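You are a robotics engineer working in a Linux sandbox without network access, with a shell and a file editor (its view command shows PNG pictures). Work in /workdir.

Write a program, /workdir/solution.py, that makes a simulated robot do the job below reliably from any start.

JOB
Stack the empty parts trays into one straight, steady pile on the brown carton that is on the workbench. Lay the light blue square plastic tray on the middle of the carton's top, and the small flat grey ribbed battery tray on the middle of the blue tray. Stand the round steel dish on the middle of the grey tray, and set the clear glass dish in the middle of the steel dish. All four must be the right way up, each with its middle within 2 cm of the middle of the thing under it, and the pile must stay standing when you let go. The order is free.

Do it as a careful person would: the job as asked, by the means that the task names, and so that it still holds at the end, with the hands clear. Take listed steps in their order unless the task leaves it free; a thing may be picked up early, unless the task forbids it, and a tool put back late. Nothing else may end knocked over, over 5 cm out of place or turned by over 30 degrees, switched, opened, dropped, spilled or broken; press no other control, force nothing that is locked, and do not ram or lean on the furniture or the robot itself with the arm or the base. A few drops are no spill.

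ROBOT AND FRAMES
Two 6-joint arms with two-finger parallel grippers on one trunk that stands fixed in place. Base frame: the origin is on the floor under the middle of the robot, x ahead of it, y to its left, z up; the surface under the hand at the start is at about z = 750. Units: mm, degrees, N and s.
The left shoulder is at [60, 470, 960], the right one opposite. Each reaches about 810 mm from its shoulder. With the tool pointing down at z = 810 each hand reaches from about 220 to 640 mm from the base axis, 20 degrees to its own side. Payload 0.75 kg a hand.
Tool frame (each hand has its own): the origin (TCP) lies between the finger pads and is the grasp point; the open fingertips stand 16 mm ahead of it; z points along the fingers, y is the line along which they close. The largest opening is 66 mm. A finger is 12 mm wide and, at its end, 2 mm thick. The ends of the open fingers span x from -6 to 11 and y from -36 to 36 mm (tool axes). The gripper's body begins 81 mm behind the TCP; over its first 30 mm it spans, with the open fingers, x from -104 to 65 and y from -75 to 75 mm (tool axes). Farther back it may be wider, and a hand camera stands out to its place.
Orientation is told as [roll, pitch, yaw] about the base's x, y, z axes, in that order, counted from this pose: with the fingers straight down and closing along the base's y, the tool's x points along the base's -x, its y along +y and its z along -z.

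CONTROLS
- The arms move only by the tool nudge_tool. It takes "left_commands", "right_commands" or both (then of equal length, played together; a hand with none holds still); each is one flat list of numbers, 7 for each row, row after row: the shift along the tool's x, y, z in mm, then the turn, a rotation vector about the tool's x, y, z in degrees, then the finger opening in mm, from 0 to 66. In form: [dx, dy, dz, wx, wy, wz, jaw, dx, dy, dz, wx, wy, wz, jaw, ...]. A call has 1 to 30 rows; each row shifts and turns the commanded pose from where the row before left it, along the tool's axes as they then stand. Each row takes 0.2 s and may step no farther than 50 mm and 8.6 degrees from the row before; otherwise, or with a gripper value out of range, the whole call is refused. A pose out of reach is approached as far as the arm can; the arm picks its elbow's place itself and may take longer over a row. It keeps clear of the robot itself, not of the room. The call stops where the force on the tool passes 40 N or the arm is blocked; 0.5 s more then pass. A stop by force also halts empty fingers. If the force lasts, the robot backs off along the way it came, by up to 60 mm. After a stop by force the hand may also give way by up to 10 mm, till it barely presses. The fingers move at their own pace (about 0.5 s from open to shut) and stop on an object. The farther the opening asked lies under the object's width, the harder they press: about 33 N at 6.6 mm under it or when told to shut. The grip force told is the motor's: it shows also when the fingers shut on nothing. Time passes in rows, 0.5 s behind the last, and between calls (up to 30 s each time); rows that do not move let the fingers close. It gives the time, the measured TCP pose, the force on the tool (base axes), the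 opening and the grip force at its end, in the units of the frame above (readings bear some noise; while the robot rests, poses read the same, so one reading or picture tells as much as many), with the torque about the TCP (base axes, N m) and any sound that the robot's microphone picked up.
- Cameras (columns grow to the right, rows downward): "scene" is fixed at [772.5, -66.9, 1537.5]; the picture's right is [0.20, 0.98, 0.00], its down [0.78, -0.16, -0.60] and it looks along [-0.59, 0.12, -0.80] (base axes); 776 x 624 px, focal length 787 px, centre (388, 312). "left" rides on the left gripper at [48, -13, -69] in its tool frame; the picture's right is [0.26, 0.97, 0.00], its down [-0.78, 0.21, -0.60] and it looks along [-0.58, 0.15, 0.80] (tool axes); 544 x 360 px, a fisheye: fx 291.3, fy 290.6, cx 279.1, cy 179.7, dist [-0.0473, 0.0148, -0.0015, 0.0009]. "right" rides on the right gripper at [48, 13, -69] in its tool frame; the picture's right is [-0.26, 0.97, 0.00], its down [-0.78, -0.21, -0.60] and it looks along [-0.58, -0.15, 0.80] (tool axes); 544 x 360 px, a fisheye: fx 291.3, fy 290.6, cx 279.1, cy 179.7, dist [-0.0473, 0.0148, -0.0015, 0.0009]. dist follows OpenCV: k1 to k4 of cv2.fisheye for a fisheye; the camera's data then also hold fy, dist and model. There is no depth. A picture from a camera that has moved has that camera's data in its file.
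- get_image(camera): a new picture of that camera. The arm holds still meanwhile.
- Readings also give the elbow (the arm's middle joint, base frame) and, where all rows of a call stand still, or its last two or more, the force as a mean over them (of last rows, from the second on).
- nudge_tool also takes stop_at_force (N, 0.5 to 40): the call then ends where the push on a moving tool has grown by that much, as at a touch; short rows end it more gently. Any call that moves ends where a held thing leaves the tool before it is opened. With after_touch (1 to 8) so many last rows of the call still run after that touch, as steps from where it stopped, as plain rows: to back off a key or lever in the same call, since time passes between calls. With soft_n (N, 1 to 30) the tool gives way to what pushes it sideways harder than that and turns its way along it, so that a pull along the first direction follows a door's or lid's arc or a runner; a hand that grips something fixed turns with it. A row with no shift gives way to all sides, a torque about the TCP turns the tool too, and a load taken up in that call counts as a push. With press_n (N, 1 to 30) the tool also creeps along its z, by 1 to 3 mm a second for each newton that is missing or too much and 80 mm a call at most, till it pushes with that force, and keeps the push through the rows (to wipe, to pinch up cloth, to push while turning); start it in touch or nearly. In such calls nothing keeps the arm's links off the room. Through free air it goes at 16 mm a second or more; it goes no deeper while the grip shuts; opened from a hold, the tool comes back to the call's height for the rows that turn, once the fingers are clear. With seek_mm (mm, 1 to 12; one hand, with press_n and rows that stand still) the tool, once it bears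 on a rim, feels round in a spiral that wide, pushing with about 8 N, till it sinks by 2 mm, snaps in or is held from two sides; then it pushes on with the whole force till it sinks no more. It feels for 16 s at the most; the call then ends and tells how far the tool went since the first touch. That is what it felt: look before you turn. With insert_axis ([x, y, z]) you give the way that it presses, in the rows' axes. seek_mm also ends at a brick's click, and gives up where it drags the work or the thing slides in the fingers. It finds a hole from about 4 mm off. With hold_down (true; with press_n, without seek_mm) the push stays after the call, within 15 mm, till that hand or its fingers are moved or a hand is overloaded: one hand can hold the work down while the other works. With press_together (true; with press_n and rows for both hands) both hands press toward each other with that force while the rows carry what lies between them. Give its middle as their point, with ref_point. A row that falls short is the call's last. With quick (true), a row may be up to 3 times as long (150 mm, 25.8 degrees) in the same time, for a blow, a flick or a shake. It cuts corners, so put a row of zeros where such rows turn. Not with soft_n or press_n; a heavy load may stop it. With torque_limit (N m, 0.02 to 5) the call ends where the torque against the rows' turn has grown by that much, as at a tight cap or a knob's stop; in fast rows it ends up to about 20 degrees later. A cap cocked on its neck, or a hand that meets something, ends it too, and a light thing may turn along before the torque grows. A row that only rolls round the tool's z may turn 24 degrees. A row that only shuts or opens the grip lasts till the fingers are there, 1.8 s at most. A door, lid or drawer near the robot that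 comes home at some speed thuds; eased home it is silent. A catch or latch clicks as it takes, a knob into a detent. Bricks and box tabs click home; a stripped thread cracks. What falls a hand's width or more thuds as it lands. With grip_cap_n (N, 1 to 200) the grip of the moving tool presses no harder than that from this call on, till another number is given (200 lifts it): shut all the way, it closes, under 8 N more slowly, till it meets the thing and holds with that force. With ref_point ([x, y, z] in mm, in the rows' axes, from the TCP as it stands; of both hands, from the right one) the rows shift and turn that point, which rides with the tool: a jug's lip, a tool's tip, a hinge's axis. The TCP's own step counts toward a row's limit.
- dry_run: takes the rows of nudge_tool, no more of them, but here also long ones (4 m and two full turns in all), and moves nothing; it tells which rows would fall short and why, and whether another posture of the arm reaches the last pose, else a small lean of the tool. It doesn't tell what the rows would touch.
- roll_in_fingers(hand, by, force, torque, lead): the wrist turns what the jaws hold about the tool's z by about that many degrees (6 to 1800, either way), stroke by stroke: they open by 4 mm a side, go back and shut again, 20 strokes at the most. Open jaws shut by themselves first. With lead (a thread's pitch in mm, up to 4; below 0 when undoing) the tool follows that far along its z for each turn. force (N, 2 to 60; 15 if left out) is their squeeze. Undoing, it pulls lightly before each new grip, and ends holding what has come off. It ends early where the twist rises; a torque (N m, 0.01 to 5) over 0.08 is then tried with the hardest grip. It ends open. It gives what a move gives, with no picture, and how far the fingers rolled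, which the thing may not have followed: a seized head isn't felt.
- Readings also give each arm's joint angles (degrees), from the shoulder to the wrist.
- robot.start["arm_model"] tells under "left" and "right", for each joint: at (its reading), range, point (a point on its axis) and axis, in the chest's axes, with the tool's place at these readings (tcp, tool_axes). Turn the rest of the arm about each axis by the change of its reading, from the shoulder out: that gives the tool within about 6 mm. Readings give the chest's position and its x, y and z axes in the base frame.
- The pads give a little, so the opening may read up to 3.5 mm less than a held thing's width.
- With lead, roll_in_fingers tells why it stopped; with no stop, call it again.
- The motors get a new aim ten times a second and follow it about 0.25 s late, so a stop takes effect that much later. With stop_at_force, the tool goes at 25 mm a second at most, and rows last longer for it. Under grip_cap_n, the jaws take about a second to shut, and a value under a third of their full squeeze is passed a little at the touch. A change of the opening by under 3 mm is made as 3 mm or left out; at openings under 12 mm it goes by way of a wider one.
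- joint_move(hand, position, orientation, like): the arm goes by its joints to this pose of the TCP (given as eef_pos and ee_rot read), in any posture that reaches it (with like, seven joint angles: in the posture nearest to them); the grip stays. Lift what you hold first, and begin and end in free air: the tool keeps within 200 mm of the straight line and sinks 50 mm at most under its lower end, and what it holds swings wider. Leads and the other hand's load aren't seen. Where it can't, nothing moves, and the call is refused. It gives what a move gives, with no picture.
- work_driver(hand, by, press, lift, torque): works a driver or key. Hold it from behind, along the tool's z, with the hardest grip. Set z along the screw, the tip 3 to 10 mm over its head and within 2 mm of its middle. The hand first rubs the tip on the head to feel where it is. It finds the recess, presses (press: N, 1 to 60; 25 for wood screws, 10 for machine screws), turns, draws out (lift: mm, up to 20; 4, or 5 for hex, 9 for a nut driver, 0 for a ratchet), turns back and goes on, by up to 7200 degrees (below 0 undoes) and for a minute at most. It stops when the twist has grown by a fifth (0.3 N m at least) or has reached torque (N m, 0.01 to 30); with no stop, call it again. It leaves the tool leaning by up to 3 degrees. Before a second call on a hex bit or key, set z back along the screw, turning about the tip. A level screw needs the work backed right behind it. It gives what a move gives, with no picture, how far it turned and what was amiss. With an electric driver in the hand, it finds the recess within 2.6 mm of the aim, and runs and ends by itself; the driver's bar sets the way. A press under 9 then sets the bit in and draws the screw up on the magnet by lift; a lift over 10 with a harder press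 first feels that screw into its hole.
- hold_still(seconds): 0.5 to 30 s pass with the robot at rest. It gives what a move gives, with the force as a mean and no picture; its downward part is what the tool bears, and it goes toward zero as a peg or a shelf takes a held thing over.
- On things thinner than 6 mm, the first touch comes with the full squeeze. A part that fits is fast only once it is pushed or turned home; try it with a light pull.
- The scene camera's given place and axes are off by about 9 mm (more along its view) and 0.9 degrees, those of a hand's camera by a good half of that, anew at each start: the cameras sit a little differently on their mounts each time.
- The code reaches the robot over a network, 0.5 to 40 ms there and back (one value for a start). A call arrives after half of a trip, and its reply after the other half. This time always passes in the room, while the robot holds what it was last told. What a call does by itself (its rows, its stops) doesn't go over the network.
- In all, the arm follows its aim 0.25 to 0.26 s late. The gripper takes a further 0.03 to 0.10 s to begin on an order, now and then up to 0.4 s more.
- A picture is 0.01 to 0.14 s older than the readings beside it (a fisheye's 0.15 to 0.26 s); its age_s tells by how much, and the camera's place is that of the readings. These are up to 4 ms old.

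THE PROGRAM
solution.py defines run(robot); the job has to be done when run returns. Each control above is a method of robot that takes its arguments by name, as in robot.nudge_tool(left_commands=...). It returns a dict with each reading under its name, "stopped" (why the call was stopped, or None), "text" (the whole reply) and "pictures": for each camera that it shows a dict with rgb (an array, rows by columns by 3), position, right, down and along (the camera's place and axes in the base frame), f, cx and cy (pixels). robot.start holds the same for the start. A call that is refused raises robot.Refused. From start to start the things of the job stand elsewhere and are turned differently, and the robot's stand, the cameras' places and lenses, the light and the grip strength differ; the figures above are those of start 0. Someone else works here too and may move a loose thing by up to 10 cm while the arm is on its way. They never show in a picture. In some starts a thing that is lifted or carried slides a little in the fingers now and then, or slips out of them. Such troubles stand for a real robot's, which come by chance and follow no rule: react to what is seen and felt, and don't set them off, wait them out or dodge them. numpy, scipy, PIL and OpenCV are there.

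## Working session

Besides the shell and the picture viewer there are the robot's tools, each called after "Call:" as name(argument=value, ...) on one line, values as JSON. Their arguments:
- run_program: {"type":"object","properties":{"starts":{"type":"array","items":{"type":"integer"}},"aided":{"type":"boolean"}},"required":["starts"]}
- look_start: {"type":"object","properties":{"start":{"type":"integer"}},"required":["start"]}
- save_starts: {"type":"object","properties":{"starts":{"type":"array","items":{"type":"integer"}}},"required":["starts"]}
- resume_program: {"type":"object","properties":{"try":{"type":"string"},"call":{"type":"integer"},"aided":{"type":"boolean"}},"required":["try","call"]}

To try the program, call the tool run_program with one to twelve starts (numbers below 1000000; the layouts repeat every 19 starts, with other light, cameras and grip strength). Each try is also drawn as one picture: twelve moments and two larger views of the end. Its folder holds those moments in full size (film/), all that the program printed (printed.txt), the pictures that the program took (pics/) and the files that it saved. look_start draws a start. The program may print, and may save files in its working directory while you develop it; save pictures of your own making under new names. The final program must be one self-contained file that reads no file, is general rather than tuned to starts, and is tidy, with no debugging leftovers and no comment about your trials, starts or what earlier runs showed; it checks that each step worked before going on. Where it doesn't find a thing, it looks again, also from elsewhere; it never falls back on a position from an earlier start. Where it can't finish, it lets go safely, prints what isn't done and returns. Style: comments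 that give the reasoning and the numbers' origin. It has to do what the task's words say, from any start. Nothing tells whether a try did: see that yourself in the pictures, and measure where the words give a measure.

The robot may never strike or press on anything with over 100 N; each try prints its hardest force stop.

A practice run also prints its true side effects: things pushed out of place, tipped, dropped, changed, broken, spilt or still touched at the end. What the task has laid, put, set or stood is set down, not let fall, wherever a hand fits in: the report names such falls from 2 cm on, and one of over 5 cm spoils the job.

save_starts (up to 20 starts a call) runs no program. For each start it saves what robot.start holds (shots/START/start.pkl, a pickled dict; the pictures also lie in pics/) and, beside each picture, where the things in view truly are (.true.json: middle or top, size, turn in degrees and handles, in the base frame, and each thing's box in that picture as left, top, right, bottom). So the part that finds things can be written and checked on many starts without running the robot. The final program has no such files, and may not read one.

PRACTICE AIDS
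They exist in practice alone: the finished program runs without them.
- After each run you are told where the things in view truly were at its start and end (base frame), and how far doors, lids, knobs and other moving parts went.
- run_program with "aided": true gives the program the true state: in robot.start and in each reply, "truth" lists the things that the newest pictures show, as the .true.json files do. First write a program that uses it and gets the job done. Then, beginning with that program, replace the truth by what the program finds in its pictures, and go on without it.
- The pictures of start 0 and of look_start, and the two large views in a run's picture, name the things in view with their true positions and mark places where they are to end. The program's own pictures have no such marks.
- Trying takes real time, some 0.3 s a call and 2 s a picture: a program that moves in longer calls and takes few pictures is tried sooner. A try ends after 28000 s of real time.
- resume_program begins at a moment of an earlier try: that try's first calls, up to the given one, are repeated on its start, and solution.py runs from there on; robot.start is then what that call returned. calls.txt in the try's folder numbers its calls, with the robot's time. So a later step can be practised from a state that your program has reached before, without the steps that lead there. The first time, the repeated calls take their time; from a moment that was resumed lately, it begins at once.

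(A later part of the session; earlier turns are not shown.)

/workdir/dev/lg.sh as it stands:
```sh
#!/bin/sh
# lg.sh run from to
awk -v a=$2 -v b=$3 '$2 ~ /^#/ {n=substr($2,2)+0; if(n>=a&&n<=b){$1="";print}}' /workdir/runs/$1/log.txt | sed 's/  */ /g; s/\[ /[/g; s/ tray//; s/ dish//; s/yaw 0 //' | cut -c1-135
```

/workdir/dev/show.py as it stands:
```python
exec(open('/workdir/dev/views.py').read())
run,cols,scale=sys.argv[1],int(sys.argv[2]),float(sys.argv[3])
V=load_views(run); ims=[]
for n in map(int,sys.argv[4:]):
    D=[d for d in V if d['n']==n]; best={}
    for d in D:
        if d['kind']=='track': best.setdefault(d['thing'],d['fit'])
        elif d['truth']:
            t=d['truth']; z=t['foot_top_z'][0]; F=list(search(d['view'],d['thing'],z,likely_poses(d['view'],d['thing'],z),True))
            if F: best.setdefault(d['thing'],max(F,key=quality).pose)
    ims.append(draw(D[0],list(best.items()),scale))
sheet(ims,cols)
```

Call:
run_program(starts=[4,2,6,7,10,11], aided=true)

```text
start 4: the program ran to its end; ended at 94 s after 59 calls; force stops 0; side effects: none; picture: runs/014_start4/film.png
truly, at the start (base frame, mm): board holder middle [400.0, 370.0, 797.0], turned 180.0 degrees; sensor board carton middle [370.0, 130.0, 775.0], turned -102.0 degrees; battery tray middle [269.0, -7.0, 754.0], turned 180.0 degrees; steel parts dish middle [251.0, -191.0, 763.0], turned -163.0 degrees; glass dish middle [306.0, 264.0, 766.0], turned -14.0 degrees; solder wire dispenser middle [486.0, -28.0, 758.0], turned 2.0 degrees; wire reel middle [400.0, 370.0, 770.0], turned 180.0 degrees; sensor board middle [570.0, -30.0, 756.0], turned -96.0 degrees; controller board middle [570.0, 100.0, 758.0], turned -83.0 degrees; soldering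 iron cord middle [571.0, -238.0, 757.0]; soldering iron middle [677.0, -140.0, 794.0], turned -90.0 degrees; cross screwdriver middle [590.0, 285.0, 765.0], turned -175.0 degrees; fume extractor switch middle [703.0, -63.0, 883.0], turned to -12.0 degrees (shut -12.0, open 12.0); cartridge fuse middle [495.0, -400.0, 753.0], turned -11.0 degrees
truly, at the end (base frame, mm): board holder middle [398.0, 374.0, 797.0], turned 179.0 degrees; sensor board carton middle [370.0, 130.0, 775.0], turned -102.0 degrees; battery tray middle [269.0, -7.0, 754.0], turned 180.0 degrees; steel parts dish middle [251.0, -191.0, 763.0], turned -163.0 degrees; glass dish middle [306.0, 264.0, 766.0], turned -14.0 degrees; cartridge fuse middle [495.0, -400.0, 753.0], turned -11.0 degrees; cartridge fuse middle [495.0, -450.0, 753.0], turned -11.0 degrees; usb stick middle [539.0, -491.0, 754.0], turned -110.0 degrees; leather desk pad middle [374.0, -638.0, 751.0], turned -179.0 degrees; rechargeable battery middle [600.0, -340.0, 757.0], turned 180.0 degrees; rechargeable battery middle [580.0, -530.0, 757.0], turned 180.0 degrees; rechargeable battery middle [600.0, -500.0, 757.0], turned 180.0 degrees; soldering iron cord middle [571.0, -238.0, 757.0]; cross screwdriver middle [590.0, 285.0, 765.0], turned -175.0 degrees; debug adapter middle [416.0, -713.0, 766.0], turned -180.0 degrees; ribbon cable middle [414.0, -737.0, 766.0], turned to -0.0 degrees (shut 0.0, open 80.0)
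truly, parts that move: fume extractor switch turns from -12 (shut) to 12 (open) degrees: -12 at the start, -12 to -12 on the way, -12 at the end; ribbon cable turns from 0 (shut) to 80 (open) degrees: -0 at the start, -0 to -0 on the way, -0 at the end
Trouble: the blue tray does not go down onto its seat.
Trouble: the blue tray cannot be set down there as it is held.
Trouble: the blue tray cannot be set down there as it is held.
Trouble: the blue tray cannot be set down there as it is held.
Trouble: the blue tray cannot be set down there as it is held.
Trouble: the blue tray cannot be set down there as it is held.
Trouble: the blue tray cannot be set down there as it is held.
Trouble: the blue tray cannot be set down there as it is held.
Trouble: the blue tray cannot be set down there as it is held.
Not done: the blue tray is not on the carton.
Not done: the grey tray is not on the blue tray.
Not done: the steel dish is not on the grey tray.
Not done: the glass dish is not on the steel dish.

start 2: the program ran to its end; ended at 230 s after 149 calls; force stops 0; side effects: none; picture: runs/014_start2/film.png
truly, at the start (base frame, mm): board holder middle [500.0, 220.0, 797.0], turned 180.0 degrees; sensor board carton middle [520.0, 0.0, 775.0], turned 180.0 degrees; battery tray middle [501.0, -142.0, 754.0], turned 180.0 degrees; steel parts dish middle [332.0, -191.0, 763.0], turned -171.0 degrees; glass dish middle [394.0, -8.0, 766.0], turned 38.0 degrees; solder wire dispenser middle [586.0, -178.0, 758.0], turned 2.0 degrees; sensor board middle [670.0, -180.0, 756.0], turned -96.0 degrees; controller board middle [670.0, -50.0, 758.0], turned -83.0 degrees; soldering iron cord middle [671.0, -388.0, 757.0]; fume extractor switch middle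 [803.0, -213.0, 883.0], turned to -12.0 degrees (shut -12.0, open 12.0); soldering iron middle [777.0, -290.0, 794.0], turned -90.0 degrees
truly, at the end (base frame, mm): board holder middle [523.0, 3.0, 807.0], turned 120.0 degrees; sensor board carton middle [520.0, 0.0, 775.0], turned 180.0 degrees; battery tray middle [522.0, 2.0, 813.0], turned -149.0 degrees; steel parts dish middle [524.0, 3.0, 830.0], turned -99.0 degrees; glass dish middle [524.0, 3.0, 848.0], turned 27.0 degrees; wire reel middle [500.0, 220.0, 770.0], turned 180.0 degrees; cartridge fuse middle [595.0, -550.0, 753.0], turned -11.0 degrees; solder wire dispenser middle [586.0, -178.0, 758.0], turned 2.0 degrees; magnifying glass middle [670.0, 450.0, 759.0], turned -160.0 degrees; cartridge fuse middle [595.0, -600.0, 753.0], turned -11.0 degrees; soldering iron cord middle [671.0, -388.0, 757.0]
truly, parts that move: fume extractor switch turns from -12 (shut) to 12 (open) degrees: -12 at the start, -12 to -12 on the way, -12 at the end; extractor rotor turns from 0 (shut) to 360 (open) degrees: 0 at the start, 0 to 0 on the way, 0 at the end

start 6: the program ran to its end; ended at 205 s after 135 calls; force stops 0; side effects: none; picture: runs/014_start6/film.png
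truly, at the start (base frame, mm): board holder middle [500.0, 320.0, 797.0], turned 180.0 degrees; sensor board carton middle [416.0, 77.0, 775.0], turned -131.0 degrees; battery tray middle [514.0, -69.0, 754.0], turned 180.0 degrees; steel parts dish middle [424.0, -283.0, 763.0], turned -79.0 degrees; glass dish middle [378.0, 317.0, 766.0], turned -110.0 degrees; solder wire dispenser middle [586.0, -78.0, 758.0], turned 2.0 degrees; wire reel middle [500.0, 320.0, 770.0], turned 180.0 degrees; sensor board middle [670.0, -80.0, 756.0], turned -96.0 degrees; controller board middle [670.0, 50.0, 758.0], turned -83.0 degrees; soldering iron cord middle [671.0, -288.0, 757.0]; cross screwdriver middle [690.0, 235.0, 765.0], turned -175.0 degrees; soldering iron middle [777.0, -190.0, 794.0], turned -90.0 degrees; fume extractor switch middle [803.0, -113.0, 883.0], turned to -12.0 degrees (shut -12.0, open 12.0); cartridge fuse middle [595.0, -450.0, 753.0], turned -11.0 degrees; antistatic brush middle [772.0, 160.0, 756.0], turned -172.0 degrees; extractor rotor middle [828.0, -70.0, 815.0], turned to 0.0 degrees (shut 0.0, open 360.0)
truly, at the end (base frame, mm): board holder middle [418.0, 76.0, 807.0], turned 139.0 degrees; sensor board carton middle [416.0, 77.0, 775.0], turned -131.0 degrees; battery tray middle [417.0, 75.0, 813.0], turned -130.0 degrees; steel parts dish middle [419.0, 75.0, 830.0], turned 19.0 degrees; glass dish middle [419.0, 75.0, 848.0], turned 175.0 degrees; wire reel middle [500.0, 320.0, 770.0], turned 180.0 degrees; cartridge fuse middle [595.0, -450.0, 753.0], turned -11.0 degrees; cartridge fuse middle [595.0, -500.0, 753.0], turned -11.0 degrees; leather desk pad middle [474.0, -688.0, 751.0], turned -179.0 degrees; usb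 stick middle [639.0, -541.0, 754.0], turned -110.0 degrees; magnifying glass middle [670.0, 550.0, 759.0], turned -160.0 degrees; soldering iron cord middle [671.0, -288.0, 757.0]; rechargeable battery middle [700.0, -390.0, 757.0], turned 180.0 degrees
truly, parts that move: fume extractor switch turns from -12 (shut) to 12 (open) degrees: -12 at the start, -12 to -12 on the way, -12 at the end; extractor rotor turns from 0 (shut) to 360 (open) degrees: 0 at the start, 0 to 0 on the way, 0 at the end

start 7: the program ran to its end; ended at 245 s after 153 calls; force stops 0; side effects: none; picture: runs/014_start7/film.png
truly, at the start (base frame, mm): board holder middle [450.0, 320.0, 797.0], turned -180.0 degrees; sensor board carton middle [424.0, 33.0, 775.0], turned 2.0 degrees; battery tray middle [477.0, -158.0, 754.0], turned -180.0 degrees; steel parts dish middle [301.0, -91.0, 763.0], turned -86.0 degrees; glass dish middle [323.0, 282.0, 766.0], turned -69.0 degrees; wire reel middle [450.0, 320.0, 770.0], turned 180.0 degrees; solder wire dispenser middle [536.0, -77.0, 758.0], turned 2.0 degrees; sensor board middle [620.0, -80.0, 756.0], turned -96.0 degrees; cross screwdriver middle [640.0, 235.0, 765.0], turned -175.0 degrees; controller board middle [620.0, 50.0, 758.0], turned -83.0 degrees; fume extractor switch middle [753.0, -113.0, 883.0], turned to -12.0 degrees (shut -12.0, open 12.0); antistatic brush middle [722.0, 160.0, 756.0], turned -172.0 degrees; soldering iron cord middle [621.0, -288.0, 757.0]; soldering iron middle [728.0, -189.0, 794.0], turned -90.0 degrees; magnifying glass middle [620.0, 550.0, 759.0], turned -160.0 degrees
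truly, at the end (base frame, mm): board holder middle [427.0, 34.0, 807.0], turned -179.0 degrees; sensor board carton middle [424.0, 33.0, 775.0], turned 2.0 degrees; battery tray middle [427.0, 36.0, 813.0], turned -89.0 degrees; steel parts dish middle [427.0, 35.0, 830.0], turned 18.0 degrees; glass dish middle [427.0, 35.0, 848.0], turned -156.0 degrees; wire reel middle [450.0, 320.0, 770.0], turned 180.0 degrees; cartridge fuse middle [545.0, -450.0, 753.0], turned -11.0 degrees; cartridge fuse middle [545.0, -500.0, 753.0], turned -11.0 degrees; leather desk pad middle [425.0, -688.0, 751.0], turned -179.0 degrees; usb stick middle [589.0, -541.0, 754.0], turned -110.0 degrees; magnifying glass middle [620.0, 550.0, 759.0], turned -160.0 degrees; soldering iron cord middle [621.0, -288.0, 757.0]; rechargeable battery middle [650.0, -390.0, 757.0], turned -180.0 degrees; rechargeable battery middle [630.0, -580.0, 757.0], turned -180.0 degrees; rechargeable battery middle [650.0, -550.0, 757.0], turned -180.0 degrees; cross screwdriver middle [640.0, 235.0, 765.0], turned -175.0 degrees
truly, parts that move: fume extractor switch turns from -12 (shut) to 12 (open) degrees: -12 at the start, -12 to -12 on the way, -12 at the end; extractor rotor turns from 0 (shut) to 360 (open) degrees: 0 at the start, 0 to 0 on the way, 0 at the end; temperature knob turns from 0 (shut) to 240 (open) degrees: 0 at the start, 0 to 0 on the way, 0 at the end
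Trouble: the right arm was stopped: stopped in row 5 (right hand): the held thing left the tool; the commanded pose is now the measured one.

start 10: the program ran to its end; ended at 210 s after 138 calls; force stops 0; side effects: none; picture: runs/014_start10/film.png
truly, at the start (base frame, mm): board holder middle [450.0, 270.0, 797.0], turned 180.0 degrees; sensor board carton middle [457.0, 86.0, 775.0], turned -10.0 degrees; battery tray middle [367.0, -72.0, 754.0], turned 180.0 degrees; steel parts dish middle [361.0, -351.0, 763.0], turned -173.0 degrees; glass dish middle [289.0, 277.0, 766.0], turned -24.0 degrees; wire reel middle [450.0, 270.0, 770.0], turned 180.0 degrees; solder wire dispenser middle [536.0, -128.0, 758.0], turned 2.0 degrees; cross screwdriver middle [640.0, 185.0, 765.0], turned -175.0 degrees; controller board middle [620.0, 0.0, 758.0], turned -83.0 degrees; sensor board middle [620.0, -130.0, 756.0], turned -96.0 degrees
truly, at the end (base frame, mm): board holder middle [456.0, 87.0, 807.0], turned 81.0 degrees; sensor board carton middle [457.0, 86.0, 775.0], turned -10.0 degrees; battery tray middle [452.0, 91.0, 813.0], turned 170.0 degrees; steel parts dish middle [453.0, 89.0, 830.0], turned -48.0 degrees; glass dish middle [453.0, 89.0, 848.0], turned -110.0 degrees; wire reel middle [450.0, 270.0, 770.0], turned -180.0 degrees; cartridge fuse middle [545.0, -500.0, 753.0], turned -11.0 degrees; cartridge fuse middle [545.0, -550.0, 753.0], turned -11.0 degrees; magnifying glass middle [620.0, 500.0, 759.0], turned -160.0 degrees; soldering iron cord middle [621.0, -338.0, 757.0]; usb stick middle [588.0, -591.0, 754.0], turned -110.0 degrees; solder wire dispenser middle [536.0, -128.0, 758.0], turned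 2.0 degrees; rechargeable battery middle [650.0, -440.0, 757.0], turned 180.0 degrees; leather desk pad middle [424.0, -738.0, 751.0], turned -179.0 degrees; rechargeable battery middle [630.0, -630.0, 757.0], turned 180.0 degrees; rechargeable battery middle [650.0, -600.0, 757.0], turned 180.0 degrees
truly, parts that move: extractor rotor turns from 0 (shut) to 360 (open) degrees: 0 at the start, 0 to 0 on the way, 0 at the end; fume extractor switch turns from -12 (shut) to 12 (open) degrees: -12 at the start, -12 to -12 on the way, -12 at the end; temperature knob turns from 0 (shut) to 240 (open) degrees: 0 at the start, 0 to 0 on the way, 0 at the end

start 11: the program ran to its end; ended at 210 s after 131 calls; force stops 0; side effects: none; picture: runs/014_start11/film.png
truly, at the start (base frame, mm): board holder middle [400.0, 270.0, 797.0], turned 180.0 degrees; sensor board carton middle [297.0, 49.0, 775.0], turned -85.0 degrees; battery tray middle [409.0, -235.0, 754.0], turned 180.0 degrees; steel parts dish middle [305.0, -267.0, 763.0], turned -76.0 degrees; glass dish middle [283.0, 185.0, 766.0], turned -99.0 degrees; solder wire dispenser middle [486.0, -128.0, 758.0], turned 2.0 degrees; sensor board middle [570.0, -130.0, 756.0], turned -96.0 degrees; controller board middle [570.0, 0.0, 758.0], turned -83.0 degrees; wire reel middle [400.0, 270.0, 770.0], turned 180.0 degrees; fume extractor switch middle [703.0, -163.0, 883.0], turned to -12.0 degrees (shut -12.0, open 12.0); soldering iron middle [677.0, -240.0, 794.0], turned -90.0 degrees; soldering iron cord middle [571.0, -338.0, 757.0]; extractor rotor middle [728.0, -120.0, 815.0], turned to 0.0 degrees (shut 0.0, open 360.0); fume extractor middle [735.0, -120.0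, 824.0], turned -90.0 degrees; soldering iron stand middle [705.0, -240.0, 779.0], turned 180.0 degrees; cross screwdriver middle [590.0, 185.0, 765.0], turned -175.0 degrees
truly, at the end (base frame, mm): board holder middle [301.0, 51.0, 807.0], turned -175.0 degrees; sensor board carton middle [297.0, 49.0, 775.0], turned -85.0 degrees; battery tray middle [301.0, 52.0, 813.0], turned -85.0 degrees; steel parts dish middle [301.0, 54.0, 830.0], turned 23.0 degrees; glass dish middle [301.0, 54.0, 848.0], turned 4.0 degrees; wire reel middle [400.0, 270.0, 770.0], turned 180.0 degrees; cartridge fuse middle [495.0, -500.0, 753.0], turned -11.0 degrees; cartridge fuse middle [495.0, -550.0, 753.0], turned -11.0 degrees; soldering iron cord middle [571.0, -338.0, 757.0]; rechargeable battery middle [600.0, -440.0, 757.0], turned 180.0 degrees; solder wire dispenser middle [486.0, -128.0, 758.0], turned 2.0 degrees; usb stick middle [538.0, -591.0, 754.0], turned -110.0 degrees; leather desk pad middle [374.0, -738.0, 751.0], turned -179.0 degrees; cross screwdriver middle [590.0, 185.0, 765.0], turned -175.0 degrees; rechargeable battery middle [600.0, -600.0, 757.0], turned 180.0 degrees; rechargeable battery middle [580.0, -630.0, 757.0], turned 180.0 degrees
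truly, parts that move: fume extractor switch turns from -12 (shut) to 12 (open) degrees: -12 at the start, -12 to -12 on the way, -12 at the end; extractor rotor turns from 0 (shut) to 360 (open) degrees: 0 at the start, 0 to 0 on the way, 0 at the end; temperature knob turns from 0 (shut) to 240 (open) degrees: 0 at the start, 0 to 0 on the way, 0 at the end
```

```bash
cd /workdir && python3 dev/sum.py 014 | grep -v 'cannot be set'; dev/lg.sh 014_start4 4 40 | grep -v 'hold+'
```

```text
== 014_start2 230 #149 cpu 61
   #41 blue left 7.6 lean 29 | looks 3 rel [-0.1  0.9] tilt 0.2/0 | tracbl 0.75 holdbl 0.55 tracca 0.67
   #73 grey right 3.9 lean 29 | looks 3 rel [1.6 0.6] tilt 0.5/1 | tracgr 0.78 holdgr 0.65 tracbl 0.78
   #106 steel right 1.9 lean 14 | looks 3 rel [1.  0.7] tilt 0.3/1 | tracst 0.75 holdst 0.78 tracbl 0.86
    #133 slid from 0.50 hold* glass dish 0.57 0.41 s0 [ 0.5 -0.5 2.6 0.3 0.4 -0.1] err [0.9 2.3 0.7] yaw 0 tilt 0.7/0 sp2.4
   #140 glass left 2.9 lean 29 | looks 3 rel [1.9 0.4] tilt 0.1/1 | tracgl 0.69 holdgl 0.50 tracbl 0.88 tracst 0.49
   END blue 4 z800.0 t0 grey 1 z809.0 t0 steel 2 z817.5 t0 glass 0 z832.0 t2
== 014_start4 94 #59 cpu 31
    #42 PRINT Trouble: the blue tray does not go down onto its seat.
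    #50 put_on_bench
   #52 blue left 3.0 lean 5 | looks 7 rel [-0.2 -4.1] tilt 0.1/1 | tracbl 0.77 holdbl 0.77 tracca 0.34 sighca 0.78
    #59 PRINT Not done: the blue tray is not on the carton.
    #59 PRINT Not done: the grey tray is not on the blue tray.
    #59 PRINT Not done: the steel dish is not on the grey tray.
    #59 PRINT Not done: the glass dish is not on the steel dish.
   END 
== 014_start6 205 #135 cpu 49
   #28 blue left 6.6 lean 14 | looks 3 rel [-0.2  0.2] tilt 0.2/0 | tracbl 0.76 holdbl 0.82 tracca 0.49
   #60 grey right 4.2 lean 22 | looks 3 rel [0.6 0.7] tilt 0.1/0 | tracgr 0.76 holdgr 0.68 tracbl 0.83
    #62 slid from 0.64 hold+ grey tray 0.71 0.69 s1 [ 3.1 4.2 0.3 3. -1. 0.8] err [0.8 3.9 0.9] yaw 0 tilt 3.0/0 sp0.8
   #92 steel right 1.6 lean 5 | looks 3 rel [0.8 1.1] tilt 0.7/1 | tracst 0.83 holdst 0.70 tracbl 0.87
    #118 slid from 0.70 hold* glass dish 0.79 0.43 s1 [ 0.3 -3.7 -1. -2.7 -0.3 -0.4] err [-0.3 -3.4 1.4] yaw 0 tilt 1.7/1 sp2.1
   #126 glass left 0.3 lean 5 | looks 3 rel [ 1.6 -0.8] tilt 0.7/3 | tracgl 0.77 holdgl 0.70 tracbl 0.84 tracst 0.60
   END blue 2 z800.0 t0 grey 1 z809.0 t0 steel 2 z817.5 t0 glass 0 z832.0 t2
== 014_start7 245 #153 cpu 66
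    #19 slid from 0.61 hold* blue tray 0.81 0.51 s1 [-1.2 0.6 -5.5 -1.1 4.2 -0.2] err [-4.6 1.6 1.5] yaw 0 tilt 4.8/4 sp0.6
   #26 blue left 3.3 lean 5 | looks 3 rel [-0.4  0. ] tilt 0.3/0 | tracbl 0.83 holdbl 0.61 tracca 0.67
    #52 STOPPED stopped in row 5 (right hand): the held thing left the tool; the commanded pose is now the measured one
    #52 PRINT Trouble: the right arm was stopped: stopped in row 5 (right hand): the held thing left the tool; the commanded pose is now the measured one.
   #79 grey right 2.8 lean 22 | looks 3 rel [0.  0.4] tilt 0.4/0 | tracgr 0.76 holdgr 0.70 tracbl 0.76
    #104 slid from 0.71 hold* steel dish 0.78 0.51 s1 [ 1.7 -1.7 -3.6 -2.7 -0.7 -0.9] err [ 0.3 6.5 -1.6] yaw 0 tilt 3.2/4 sp1.5
   #108 steel right 1.3 lean 5 | looks 3 rel [2.1 1.8] tilt 0.1/1 | tracst 0.77 holdst 0.71 tracbl 0.80
    #137 slid from 0.69 hold+ glass dish 0.79 0.44 s0 [-0.3 -1.3 -0.7 -3.1 0.1 -0.1] err [-2.7 -0.2 0.7] yaw 0 tilt 1.4/3 sp2.0
   #143 glass left 1.0 lean 5 | looks 3 rel [ 1.  -1.2] tilt 0.3/4 | tracgl 0.78 holdgl 0.69 tracbl 0.84 tracst 0.60
   END blue 3 z800.0 t0 grey 2 z809.0 t0 steel 1 z817.5 t0 glass 0 z832.0 t4
== 014_start10 210 #138 cpu 51
   #25 blue left 4.6 lean 5 | looks 3 rel [-0.7 -0.8] tilt 0.1/0 | tracbl 0.88 holdbl 0.73 tracca 0.80
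   #59 grey left 4.2 lean 29 | looks 3 rel [ 0.3 -0.5] tilt 0.7/1 | tracgr 0.72 holdgr 0.63 tracbl 0.83
    #61 slid from 0.61 hold* grey tray 0.73 0.72 s1 [ 2.5 -0.5 -0.8 -0.7 -3.9 0. ] err [-2.7 -3.1 -1.4] yaw -2 tilt 4.2/0 sp0.8
   #94 steel right 3.1 lean 22 | looks 3 rel [1. 0.] tilt 0.2/1 | tracst 0.84 holdst 0.77 tracbl 0.79 tracca 0.84
   #129 glass left 0.7 lean 5 | looks 3 rel [ 1.2 -1.9] tilt 0.3/3 | tracgl 0.77 holdgl 0.65 tracbl 0.91 tracst 0.57
   END blue 1 z800.0 t0 grey 6 z809.0 t0 steel 2 z817.5 t0 glass 0 z832.0 t1
== 014_start11 210 #131 cpu 54
   #25 blue left 1.8 lean 5 | looks 3 rel [ 1.  -0.5] tilt 0.2/1 | tracbl 0.76 holdbl 0.78 tracca 0.62
   #60 grey right 1.1 lean 5 | looks 3 rel [0.5 0.3] tilt 1.0/1 | tracgr 0.75 holdgr 0.62 tracbl 0.70
    #62 slid from 0.59 hold* grey tray 0.71 0.68 s3 [ 0.4 2.2 0. 9.6 0.2 -0.1] err [ 3.3 -3.2 1. ] yaw 0 tilt 9.4/0 sp0.5
   #89 steel right 0.5 lean 5 | looks 3 rel [1.6 1.9] tilt 0.3/1 | tracst 0.77 holdst 0.72 tracbl 0.73
   #122 glass left 1.4 lean 5 | looks 3 rel [1.2 0.5] tilt 0.3/2 | tracgl 0.81 holdgl 0.76 tracbl 0.82 tracst 0.54
   END blue 4 z800.0 t0 grey 1 z809.0 t0 steel 2 z817.5 t0 glass 0 z832.0 t1
 #5 sight carton 0.77 1.00 z750 err [6.2 20.7 -9.4] yaw -3 tilt 5.0/0
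 #7 sight carton 0.82 1.00 z750 err [8.8 8.9 -0.5] tilt 1.9/0 | 0.55 0.94 z750 err [-15.5 -7.9 0.5] yaw 90 tilt 1.2/0
 #7 PILE carto [370. 130. 750.] t0
 #9 sight blue 0.84 1.00 z790 err [8.1 0.7 1.6] yaw -0 tilt 0.3/0 | 0.63 1.00 z750 err [43. -1.8 -28.9] yaw 90 tilt 0.2/0
 #9 PLAN blue left 3.0 lean 5 [365. 3. 40. -25.] [424. -5. 50. 57.] goal [379. 134.1 800. ] -102
 #9 pick
 #12 track blue 0.77 0.66 s2 [1.8 0.4 4.3 0.6 -0.1 0.2] err [9. 1.3 4.3] yaw -0 tilt 0.6/0 sp0.4
 #14 track blue 0.79 0.64 s0 [0.2 -0.6 1.8 0.2 0. -0.1] err [11.5 -0.3 1.8] yaw -0 tilt 0.2/0 sp0.4
 #15 move touch [0.4 -0.8 2.3 -0.3 -0.2 0.1]
 #16 jaw 0 3.1 24.2 bias [-1.5 -0.5 0.3 4. -3.5 -0.3]
 #17 move [-1.9 -1.1 -2.8 -0. 0.7 0.3]
 #18 hold blue 0.88 0.41 s0 [0.8 0. 0.5 0.3 0.1 -0.1] err [11.9 -0. 0.7] yaw -1 tilt 0.7/1 sp0.4
 #18 line_up
 #21 hold blue 0.81 0.41 s0 [-0.2 -0.7 0.1 0.2 0. -0.1] err [14.4 -1.1 -0.7] yaw -1 tilt 0.6/1 sp0.4
 #21 track carton 0.73 0.12 s1 [6. -1.3 -0.1 0. 0.2 -0.2] err [15. 2.8 -0.1] yaw -0 tilt 0.2/0 sp5.1
 #23 hold blue 0.89 0.41 s0 [-0.3 -0.7 0.1 0.2 0.1 -0.1] err [14.3 -0.8 0.1] yaw -0 tilt 0.1/1 sp0.4
 #23 track carton 0.36 0.25 s0 [0.5 0. -0.2 -0. -0. -0. ] err [15.4 2.8 -0.2] yaw -0 tilt 0.0/0 sp1.4
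 #24 move [-0.9 1.5 -2.3 0.5 0.3 -0.2]
 #26 sight carton 0.78 1.00 z750 err [10.1 6.9 -4.6] yaw -1 tilt 0.9/0 | 0.52 1.00 z750 err [32. -0.5 -8. ] yaw -4 tilt 4.7/0
 #26 line_up
 #28 hold blue 0.78 0.41 s0 [-0.3 -0.7 -0.3 0.3 0.4 -0.2] err [15.2 -0.7 -0.2] yaw -1 tilt 0.2/1 sp0.5
 #28 hold* blue 0.79 0.41 s0 [-0.4 -0.6 -0.2 0.9 0.5 -0.1] err [15.1 -0.6 -0.2] yaw -1 tilt 0.7/1 sp0.6
 #28 track carton 0.74 0.12 s4 [6.1 -1.3 -0.3 0.1 0.5 -0.1] err [15.3 2.7 -0.3] yaw -0 tilt 0.5/0 sp3.2
 #30 hold blue 0.87 0.41 s0 [-0.3 -0.7 -0.3 0.2 0.5 -0.2] err [14.7 -0.6 -0.6] yaw -1 tilt 0.1/1 sp0.4
 #30 track carton 0.34 0.25 s0 [0.7 0.6 -0.2 -0.1 -0. 0. ] err [15.8 3.4 -0.2] yaw -0 tilt 0.1/0 sp1.3
 #31 move [2. 1.6 -3.9 0.4 0. -1.1]
 #33 sight carton 0.78 1.00 z750 err [10. 6.7 -5. ] yaw -1 tilt 0.9/0 | 0.50 1.00 z750 err [32. 0.6 -6.3] yaw -4 tilt 4.3/0
 #33 line_up
 #35 hold blue 0.77 0.41 s0 [-0.4 -0.7 -0.5 0.3 0.6 -0.2] err [14.8 -0.9 -0. ] yaw -1 tilt 0.2/1 sp0.5
 #35 hold* blue 0.79 0.41 s0 [-0.4 -0.6 -0.5 0.8 0.7 -0.1] err [14.8 -0.9 0. ] yaw -1 tilt 0.7/1 sp0.6
 #35 track carton 0.76 0.12 s4 [6.1 -1.3 -0.3 0.1 0.5 -0.3] err [15.3 2.7 -0.3] yaw -0 tilt 0.5/0 sp3.2
 #37 hold blue 0.88 0.41 s0 [-0.4 -0.7 -0.5 0.3 0.7 -0.2] err [15.2 -0.5 -0.6] yaw -0 tilt 0.2/1 sp0.4
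 #37 track carton 0.64 0.11 s0 [0.6 0. -0.2 -0. -0. 0. ] err [15.6 2.8 -0.2] yaw -0 tilt 0.0/0 sp3.0
 #39 hold blue 0.89 0.41 s0 [-0.4 -0.7 -0.5 0.2 0.6 -0.2] err [15.3 -0.6 -0.5] yaw -1 tilt 0.1/1 sp0.4
 #39 track carton 0.40 0.32 s0 [-0.1 0.7 0.1 0. -0. 0.1] err [15.5 3.5 0.1] yaw -0 tilt 0.0/0 sp1.3
 #40 move [1.7 0.1 -1.6 0.4 -0.1 0.1]
```

```bash
cd /workdir && python3 dev/show.py 014_start4 2 1.3 21 23 39 46; dev/lg.sh 014_start4 40 60 | grep -v 'hold+' | head -30
```

```text
 #40 move [1.7 0.1 -1.6 0.4 -0.1 0.1]
 #42 sight carton 0.78 1.00 z750 err [9.9 6.5 -5.3] yaw -1 tilt 0.9/0 | 0.50 1.00 z750 err [30.2 1.3 -6. ] yaw -2 tilt 1.5/0
 #42 PRINT Trouble: the blue does not go down onto its seat.
 #43 PRINT Trouble: the blue cannot be set down there as it is held.
 #44 PRINT Trouble: the blue cannot be set down there as it is held.
 #45 PRINT Trouble: the blue cannot be set down there as it is held.
 #46 PRINT Trouble: the blue cannot be set down there as it is held.
 #47 PRINT Trouble: the blue cannot be set down there as it is held.
 #48 PRINT Trouble: the blue cannot be set down there as it is held.
 #49 PRINT Trouble: the blue cannot be set down there as it is held.
 #50 PRINT Trouble: the blue cannot be set down there as it is held.
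 #50 put_on_bench
 #52 hold blue 0.89 0.42 s0 [0.8 -0.2 -0.6 -0.8 0. -0.2] err [11.7 0.1 1.1] yaw -1 tilt 0.4/1 sp0.4
 #52 lower
 #53 move touch [0.1 -1.7 3.2 -0.2 -0.3 0.2]
 #54 hold blue 0.89 0.41 s1 [0.6 0.1 1.3 1. 0.3 -0. ] err [12. -0. 0.6] yaw -1 tilt 1.6/2 sp0.4
 #54 let_go
 #56 jaw 18 18.3 0.7 bias [-1.5 -0.5 0.3 4. -3.5 -0.3]
 #59 PRINT Not done: the blue is not on the carton.
 #59 PRINT Not done: the grey is not on the blue tray.
 #59 PRINT Not done: the steel is not on the grey.
 #59 PRINT Not done: the glass is not on the steel dish.
 #59 cpu 31Traceback (most recent call last):
  File "/workdir/dev/show.py", line 11, in <module>
    ims.append(draw(D[0],list(best.items()),scale))
                    ~^^^
IndexError: list index out of range
```

View /tmp/m.png

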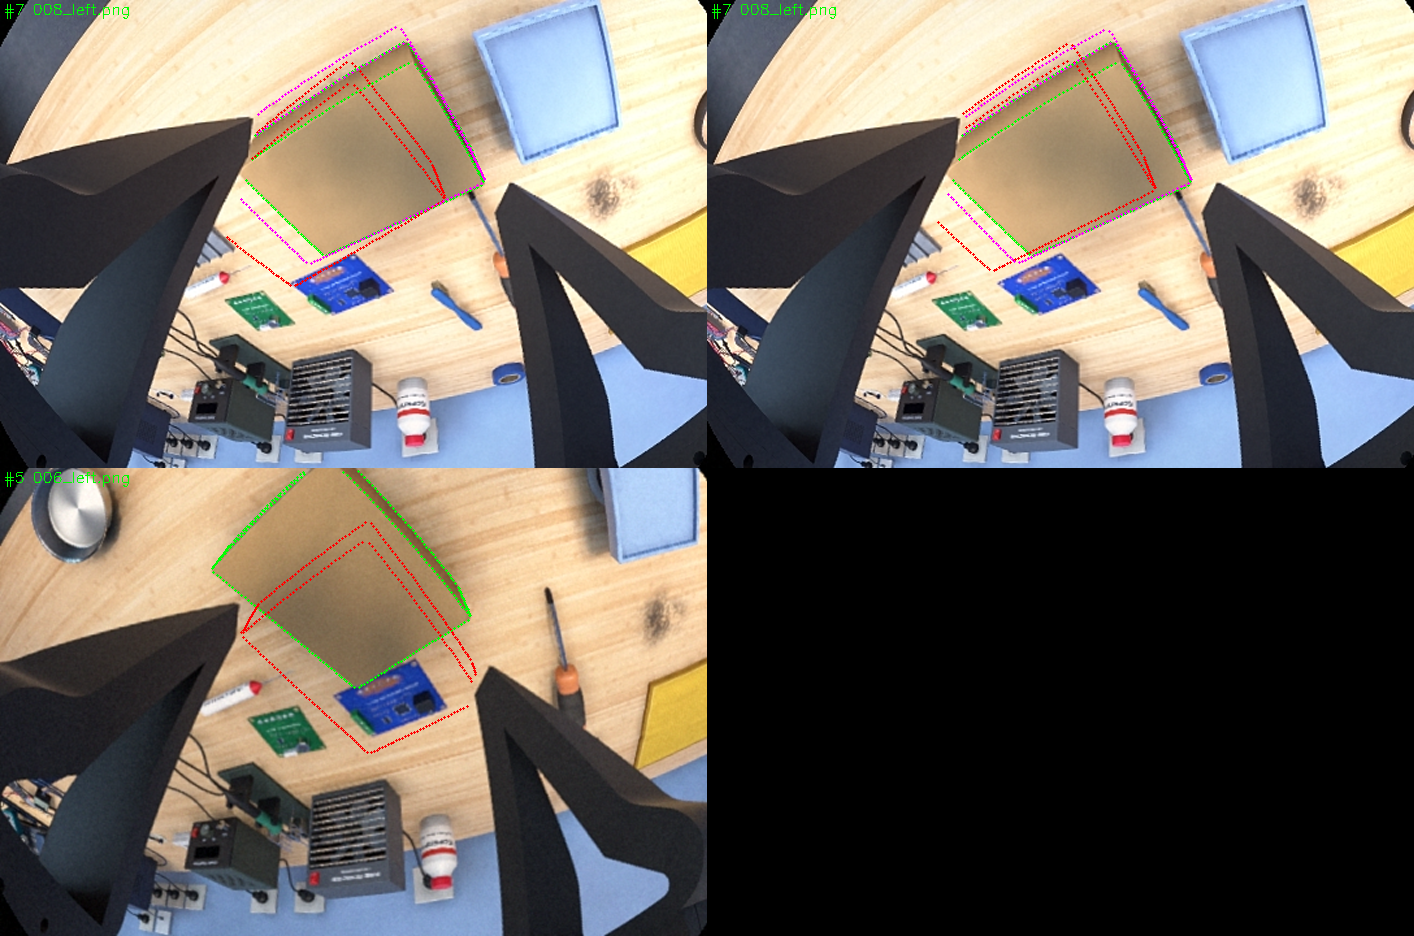

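```bash
cd /workdir && python3 dev/show.py 014_start4 2 1.3 21 23 39 42
```

```text
(no output)
```

View /tmp/m.png

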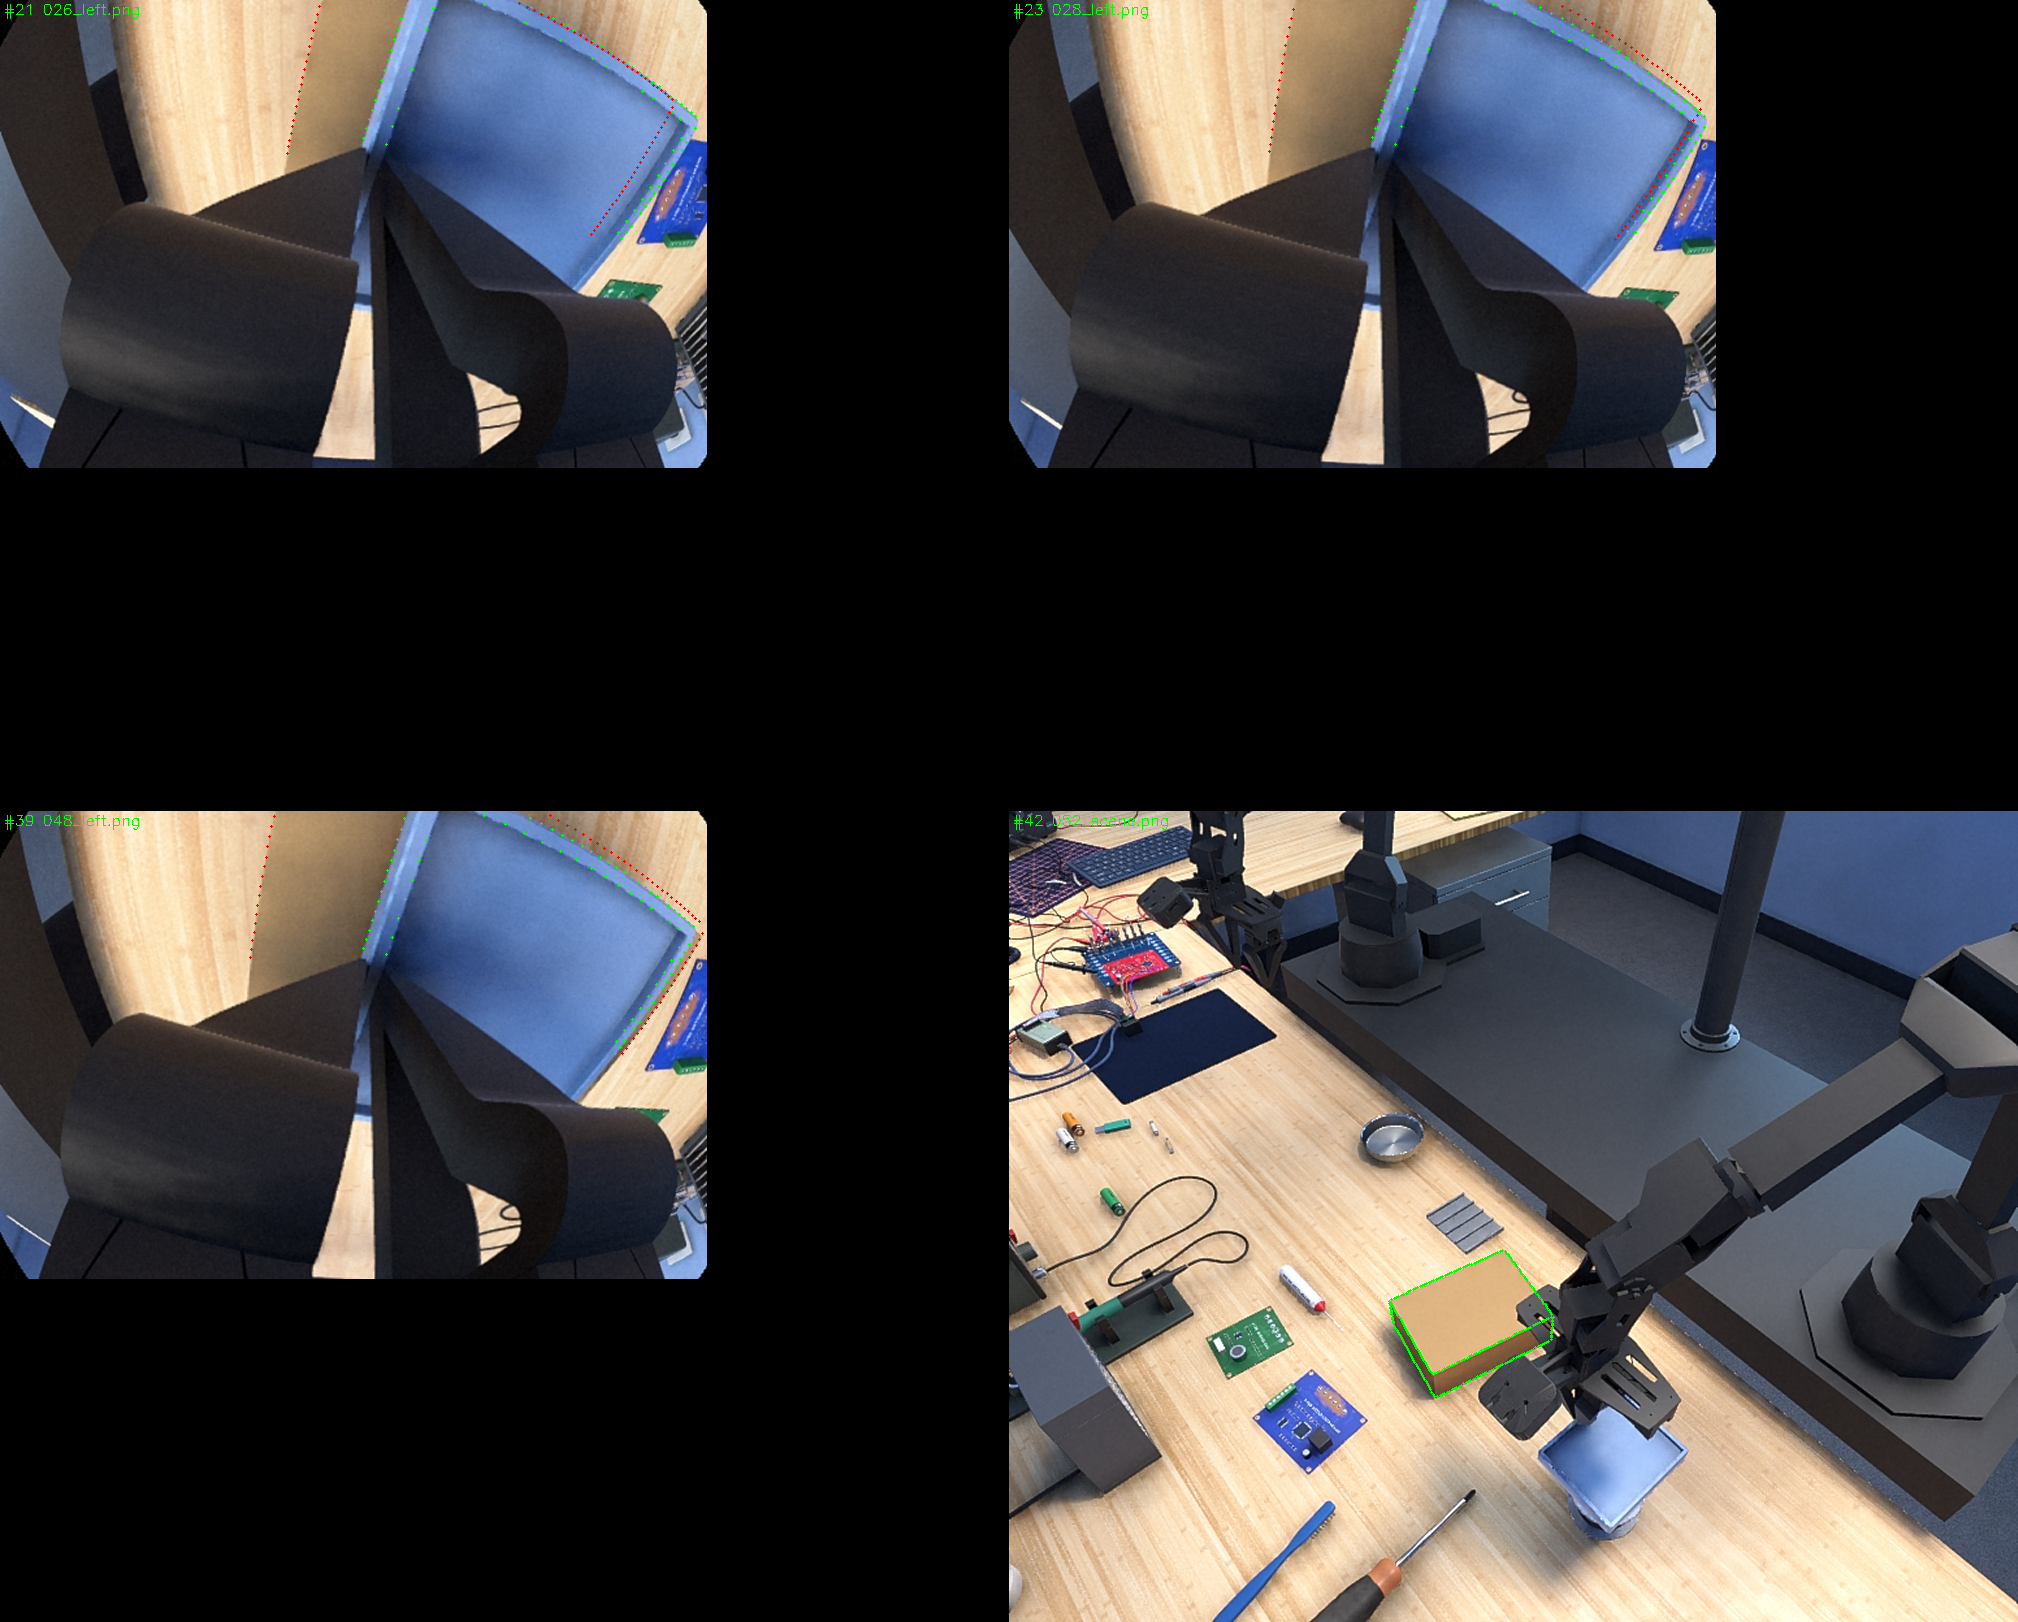

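```bash
cd /workdir && dev/lg.sh 014_start10 52 68 | grep -v 'hold+'; dev/lg.sh 014_start2 0 36 | grep -v 'hold+' | cut -c1-110 | head -50
```

```text
 #53 hold grey 0.71 0.66 s1 [1.5 -0.4 0.8 -0. -0. 0.1] err [-3.5 -2.7 -0.1] yaw -1 tilt 0.4/1 sp0.8
 #53 track blue 0.83 0.43 s0 [0.1 -0.6 0.1 -0.1 -0.2 0.1] err [-4.5 -1.9 0.1] yaw -1 tilt 0.2/0 sp0.5
 #59 hold grey 0.70 0.66 s1 [1.4 -0.3 1. -0.1 0.1 0. ] err [-4. -2.3 0.5] yaw -2 tilt 0.7/1 sp0.7
 #59 track blue 0.85 0.40 s0 [0.2 0.1 0.3 -0. -0.2 0. ] err [-4.3 -1.8 0.3] yaw -1 tilt 0.2/0 sp0.5
 #59 lower
 #60 move touch [0.2 -1.1 4.4 -0.2 -0.3 -0.2]
 #61 hold grey 0.61 0.68 s2 [-1.3 0.2 1.2 -0.1 -1.3 0.1] err [-6.3 -2.4 0.6] yaw -2 tilt 1.5/0 sp0.7
 #61 hold* grey 0.73 0.72 s1 [2.5 -0.5 -0.8 -0.7 -3.9 0. ] err [-2.7 -3.1 -1.4] yaw -2 tilt 4.2/0 sp0.8
 #61 let_go
 #63 jaw 56 55.8 0.0 bias [0. 0.2 -0.3 -0.3 1.5 0.6]
 #64 inspect_pile
 #67 sight carton 0.72 0.77 z750 err [-3.7 -0.6 -0. ] yaw -1 tilt 0.5/0
 #67 track blue 0.90 0.90 s0 [0.1 -0. -0. 0. 0.2 -0.1] err [-4.7 -0.3 -0. ] yaw -1 tilt 0.2/0 sp0.7
 #67 track grey 0.67 1.00 s2 [-0.5 4. -2. 0.3 0.5 -0.2] err [-2.4 -1.7 -2.5] yaw -1 tilt 0.6/0 sp0.8
 #67 PILE carto [457. 86. 750.] t0 blue [456. 87. 800.] t0 grey [454. 91. 809.] t0
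 #67 PLAN steel right 3.1 lean 22 [366. -35. 51. 94.] [558. 11. 46. -63.] goal [451.6 89.4 816.5] 139
 #67 inspect_pile
 #0 find
 #3 sight carton 0.87 1.00 z750 err [14.3 -3.7 2.9] yaw -1 tilt 1.1/0
 #3 sight blue
 #3 sight grey 0.81 1.00 z750 err [11.1 -0.9 -5.3] yaw -1 tilt 0.9/0 | 0.60 1.00 z750 err [11.2 20.2 -5.2] yaw
 #3 sight steel
 #3 sight glass 0.72 1.00 z750 err [13. -2.6 1.5] tilt 0.3/0
 #4 move [-3.6 4.5 -8. 1.6 0.7 0.3]
 #5 sight blue
 #5 sight steel
 #8 sight blue
 #8 sight steel 0.83 1.00 z750 err [-7.1 16.9 1.7] tilt 1.5/0
 #9 move [-0.6 2.7 9.1 1.4 -2.1 0.3]
 #11 sight blue
 #14 sight blue
 #17 sight blue 0.75 0.94 z790 err [-8.4 9.2 -3.6] yaw 5 tilt 1.7/0 | 0.59 0.92 z750 err [31.1 18.1 -36.7] yaw
 #17 PLAN blue left 8.6 lean 29 [447. 37. 36. -74.] [564. -10. 45. 19.] goal [534.7 -3.4 800. ] -61
 #17 inspect_pile
 #19 sight carton 0.73 0.92 z750 err [2.9 3.8 -1.8] yaw 5 tilt 1.8/0
 #19 PILE carto [520. 0. 750.] t0
 #21 sight blue 0.82 0.98 z790 err [-0.4 -0.1 -1.7] tilt 0.4/0 | 0.62 1.00 z750 err [37.6 -8.8 -32.4] yaw -89 
 #21 PLAN blue left 7.6 lean 29 [453. 35. 35. -69.] [554. -9. 42. 17.] goal [519.9 -2.3 800. ] -60
 #21 pick
 #24 track blue 0.82 0.58 s2 [-3.9 -7.6 1.1 -0.7 -0.3 -0.5] err [-1.1 -3. 1.1] yaw 2 tilt 0.8/0 sp0.5
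 #26 track blue 0.75 0.60 s0 [0.1 0.3 0.4 -0.5 -0.1 0. ] err [-0.1 -0.5 0.4] yaw 2 tilt 0.5/0 sp0.6
 #27 move touch [2.2 1.5 1.9 0.4 -0.5 -0.1]
 #28 jaw 0 2.8 33.2 bias [0.1 0.1 -0.2 -0.8 -0. -2.7]
 #29 move [0.6 1.2 -6.2 0.7 0.2 0. ]
 #30 hold blue 0.57 0.39 s0 [-1.1 -0.1 -1. -0.5 0.2 0. ] err [0.1 0.4 -0.3] yaw 1 tilt 0.8/2 sp0.6
 #30 hold* blue 0.55 0.39 s0 [-1.3 0.1 -1.3 -0.2 1. 0.1] err [-0.1 0.5 -0.5] yaw 2 tilt 1.3/2 sp0.9
 #30 line_up
 #31 move [-0.1 0.1 -4.4 0.1 -0.1 0.1]
 #33 hold blue 0.85 0.39 s0 [-0.8 1.1 -0.7 0. 0.3 0.2] err [0.3 3.1 0.5] yaw 2 tilt 0.5/1 sp0.6
 #33 track carton 0.71 0.25 s1 [1. 3.2 -0.4 0. 0.3 0.4] err [1. 0.9 -0.4] yaw 1 tilt 0.3/0 sp2.5
 #35 hold blue 0.83 0.39 s0 [-0.9 1.1 -0.8 0. 0.4 0.1] err [0.5 2.3 0.7] yaw 2 tilt 0.5/1 sp0.6
 #35 track carton 0.67 0.27 s0 [-0.4 0.9 -0.2 -0. 0.3 0.4] err [0.6 1.8 -0.2] yaw 1 tilt 0.3/0 sp2.5
```

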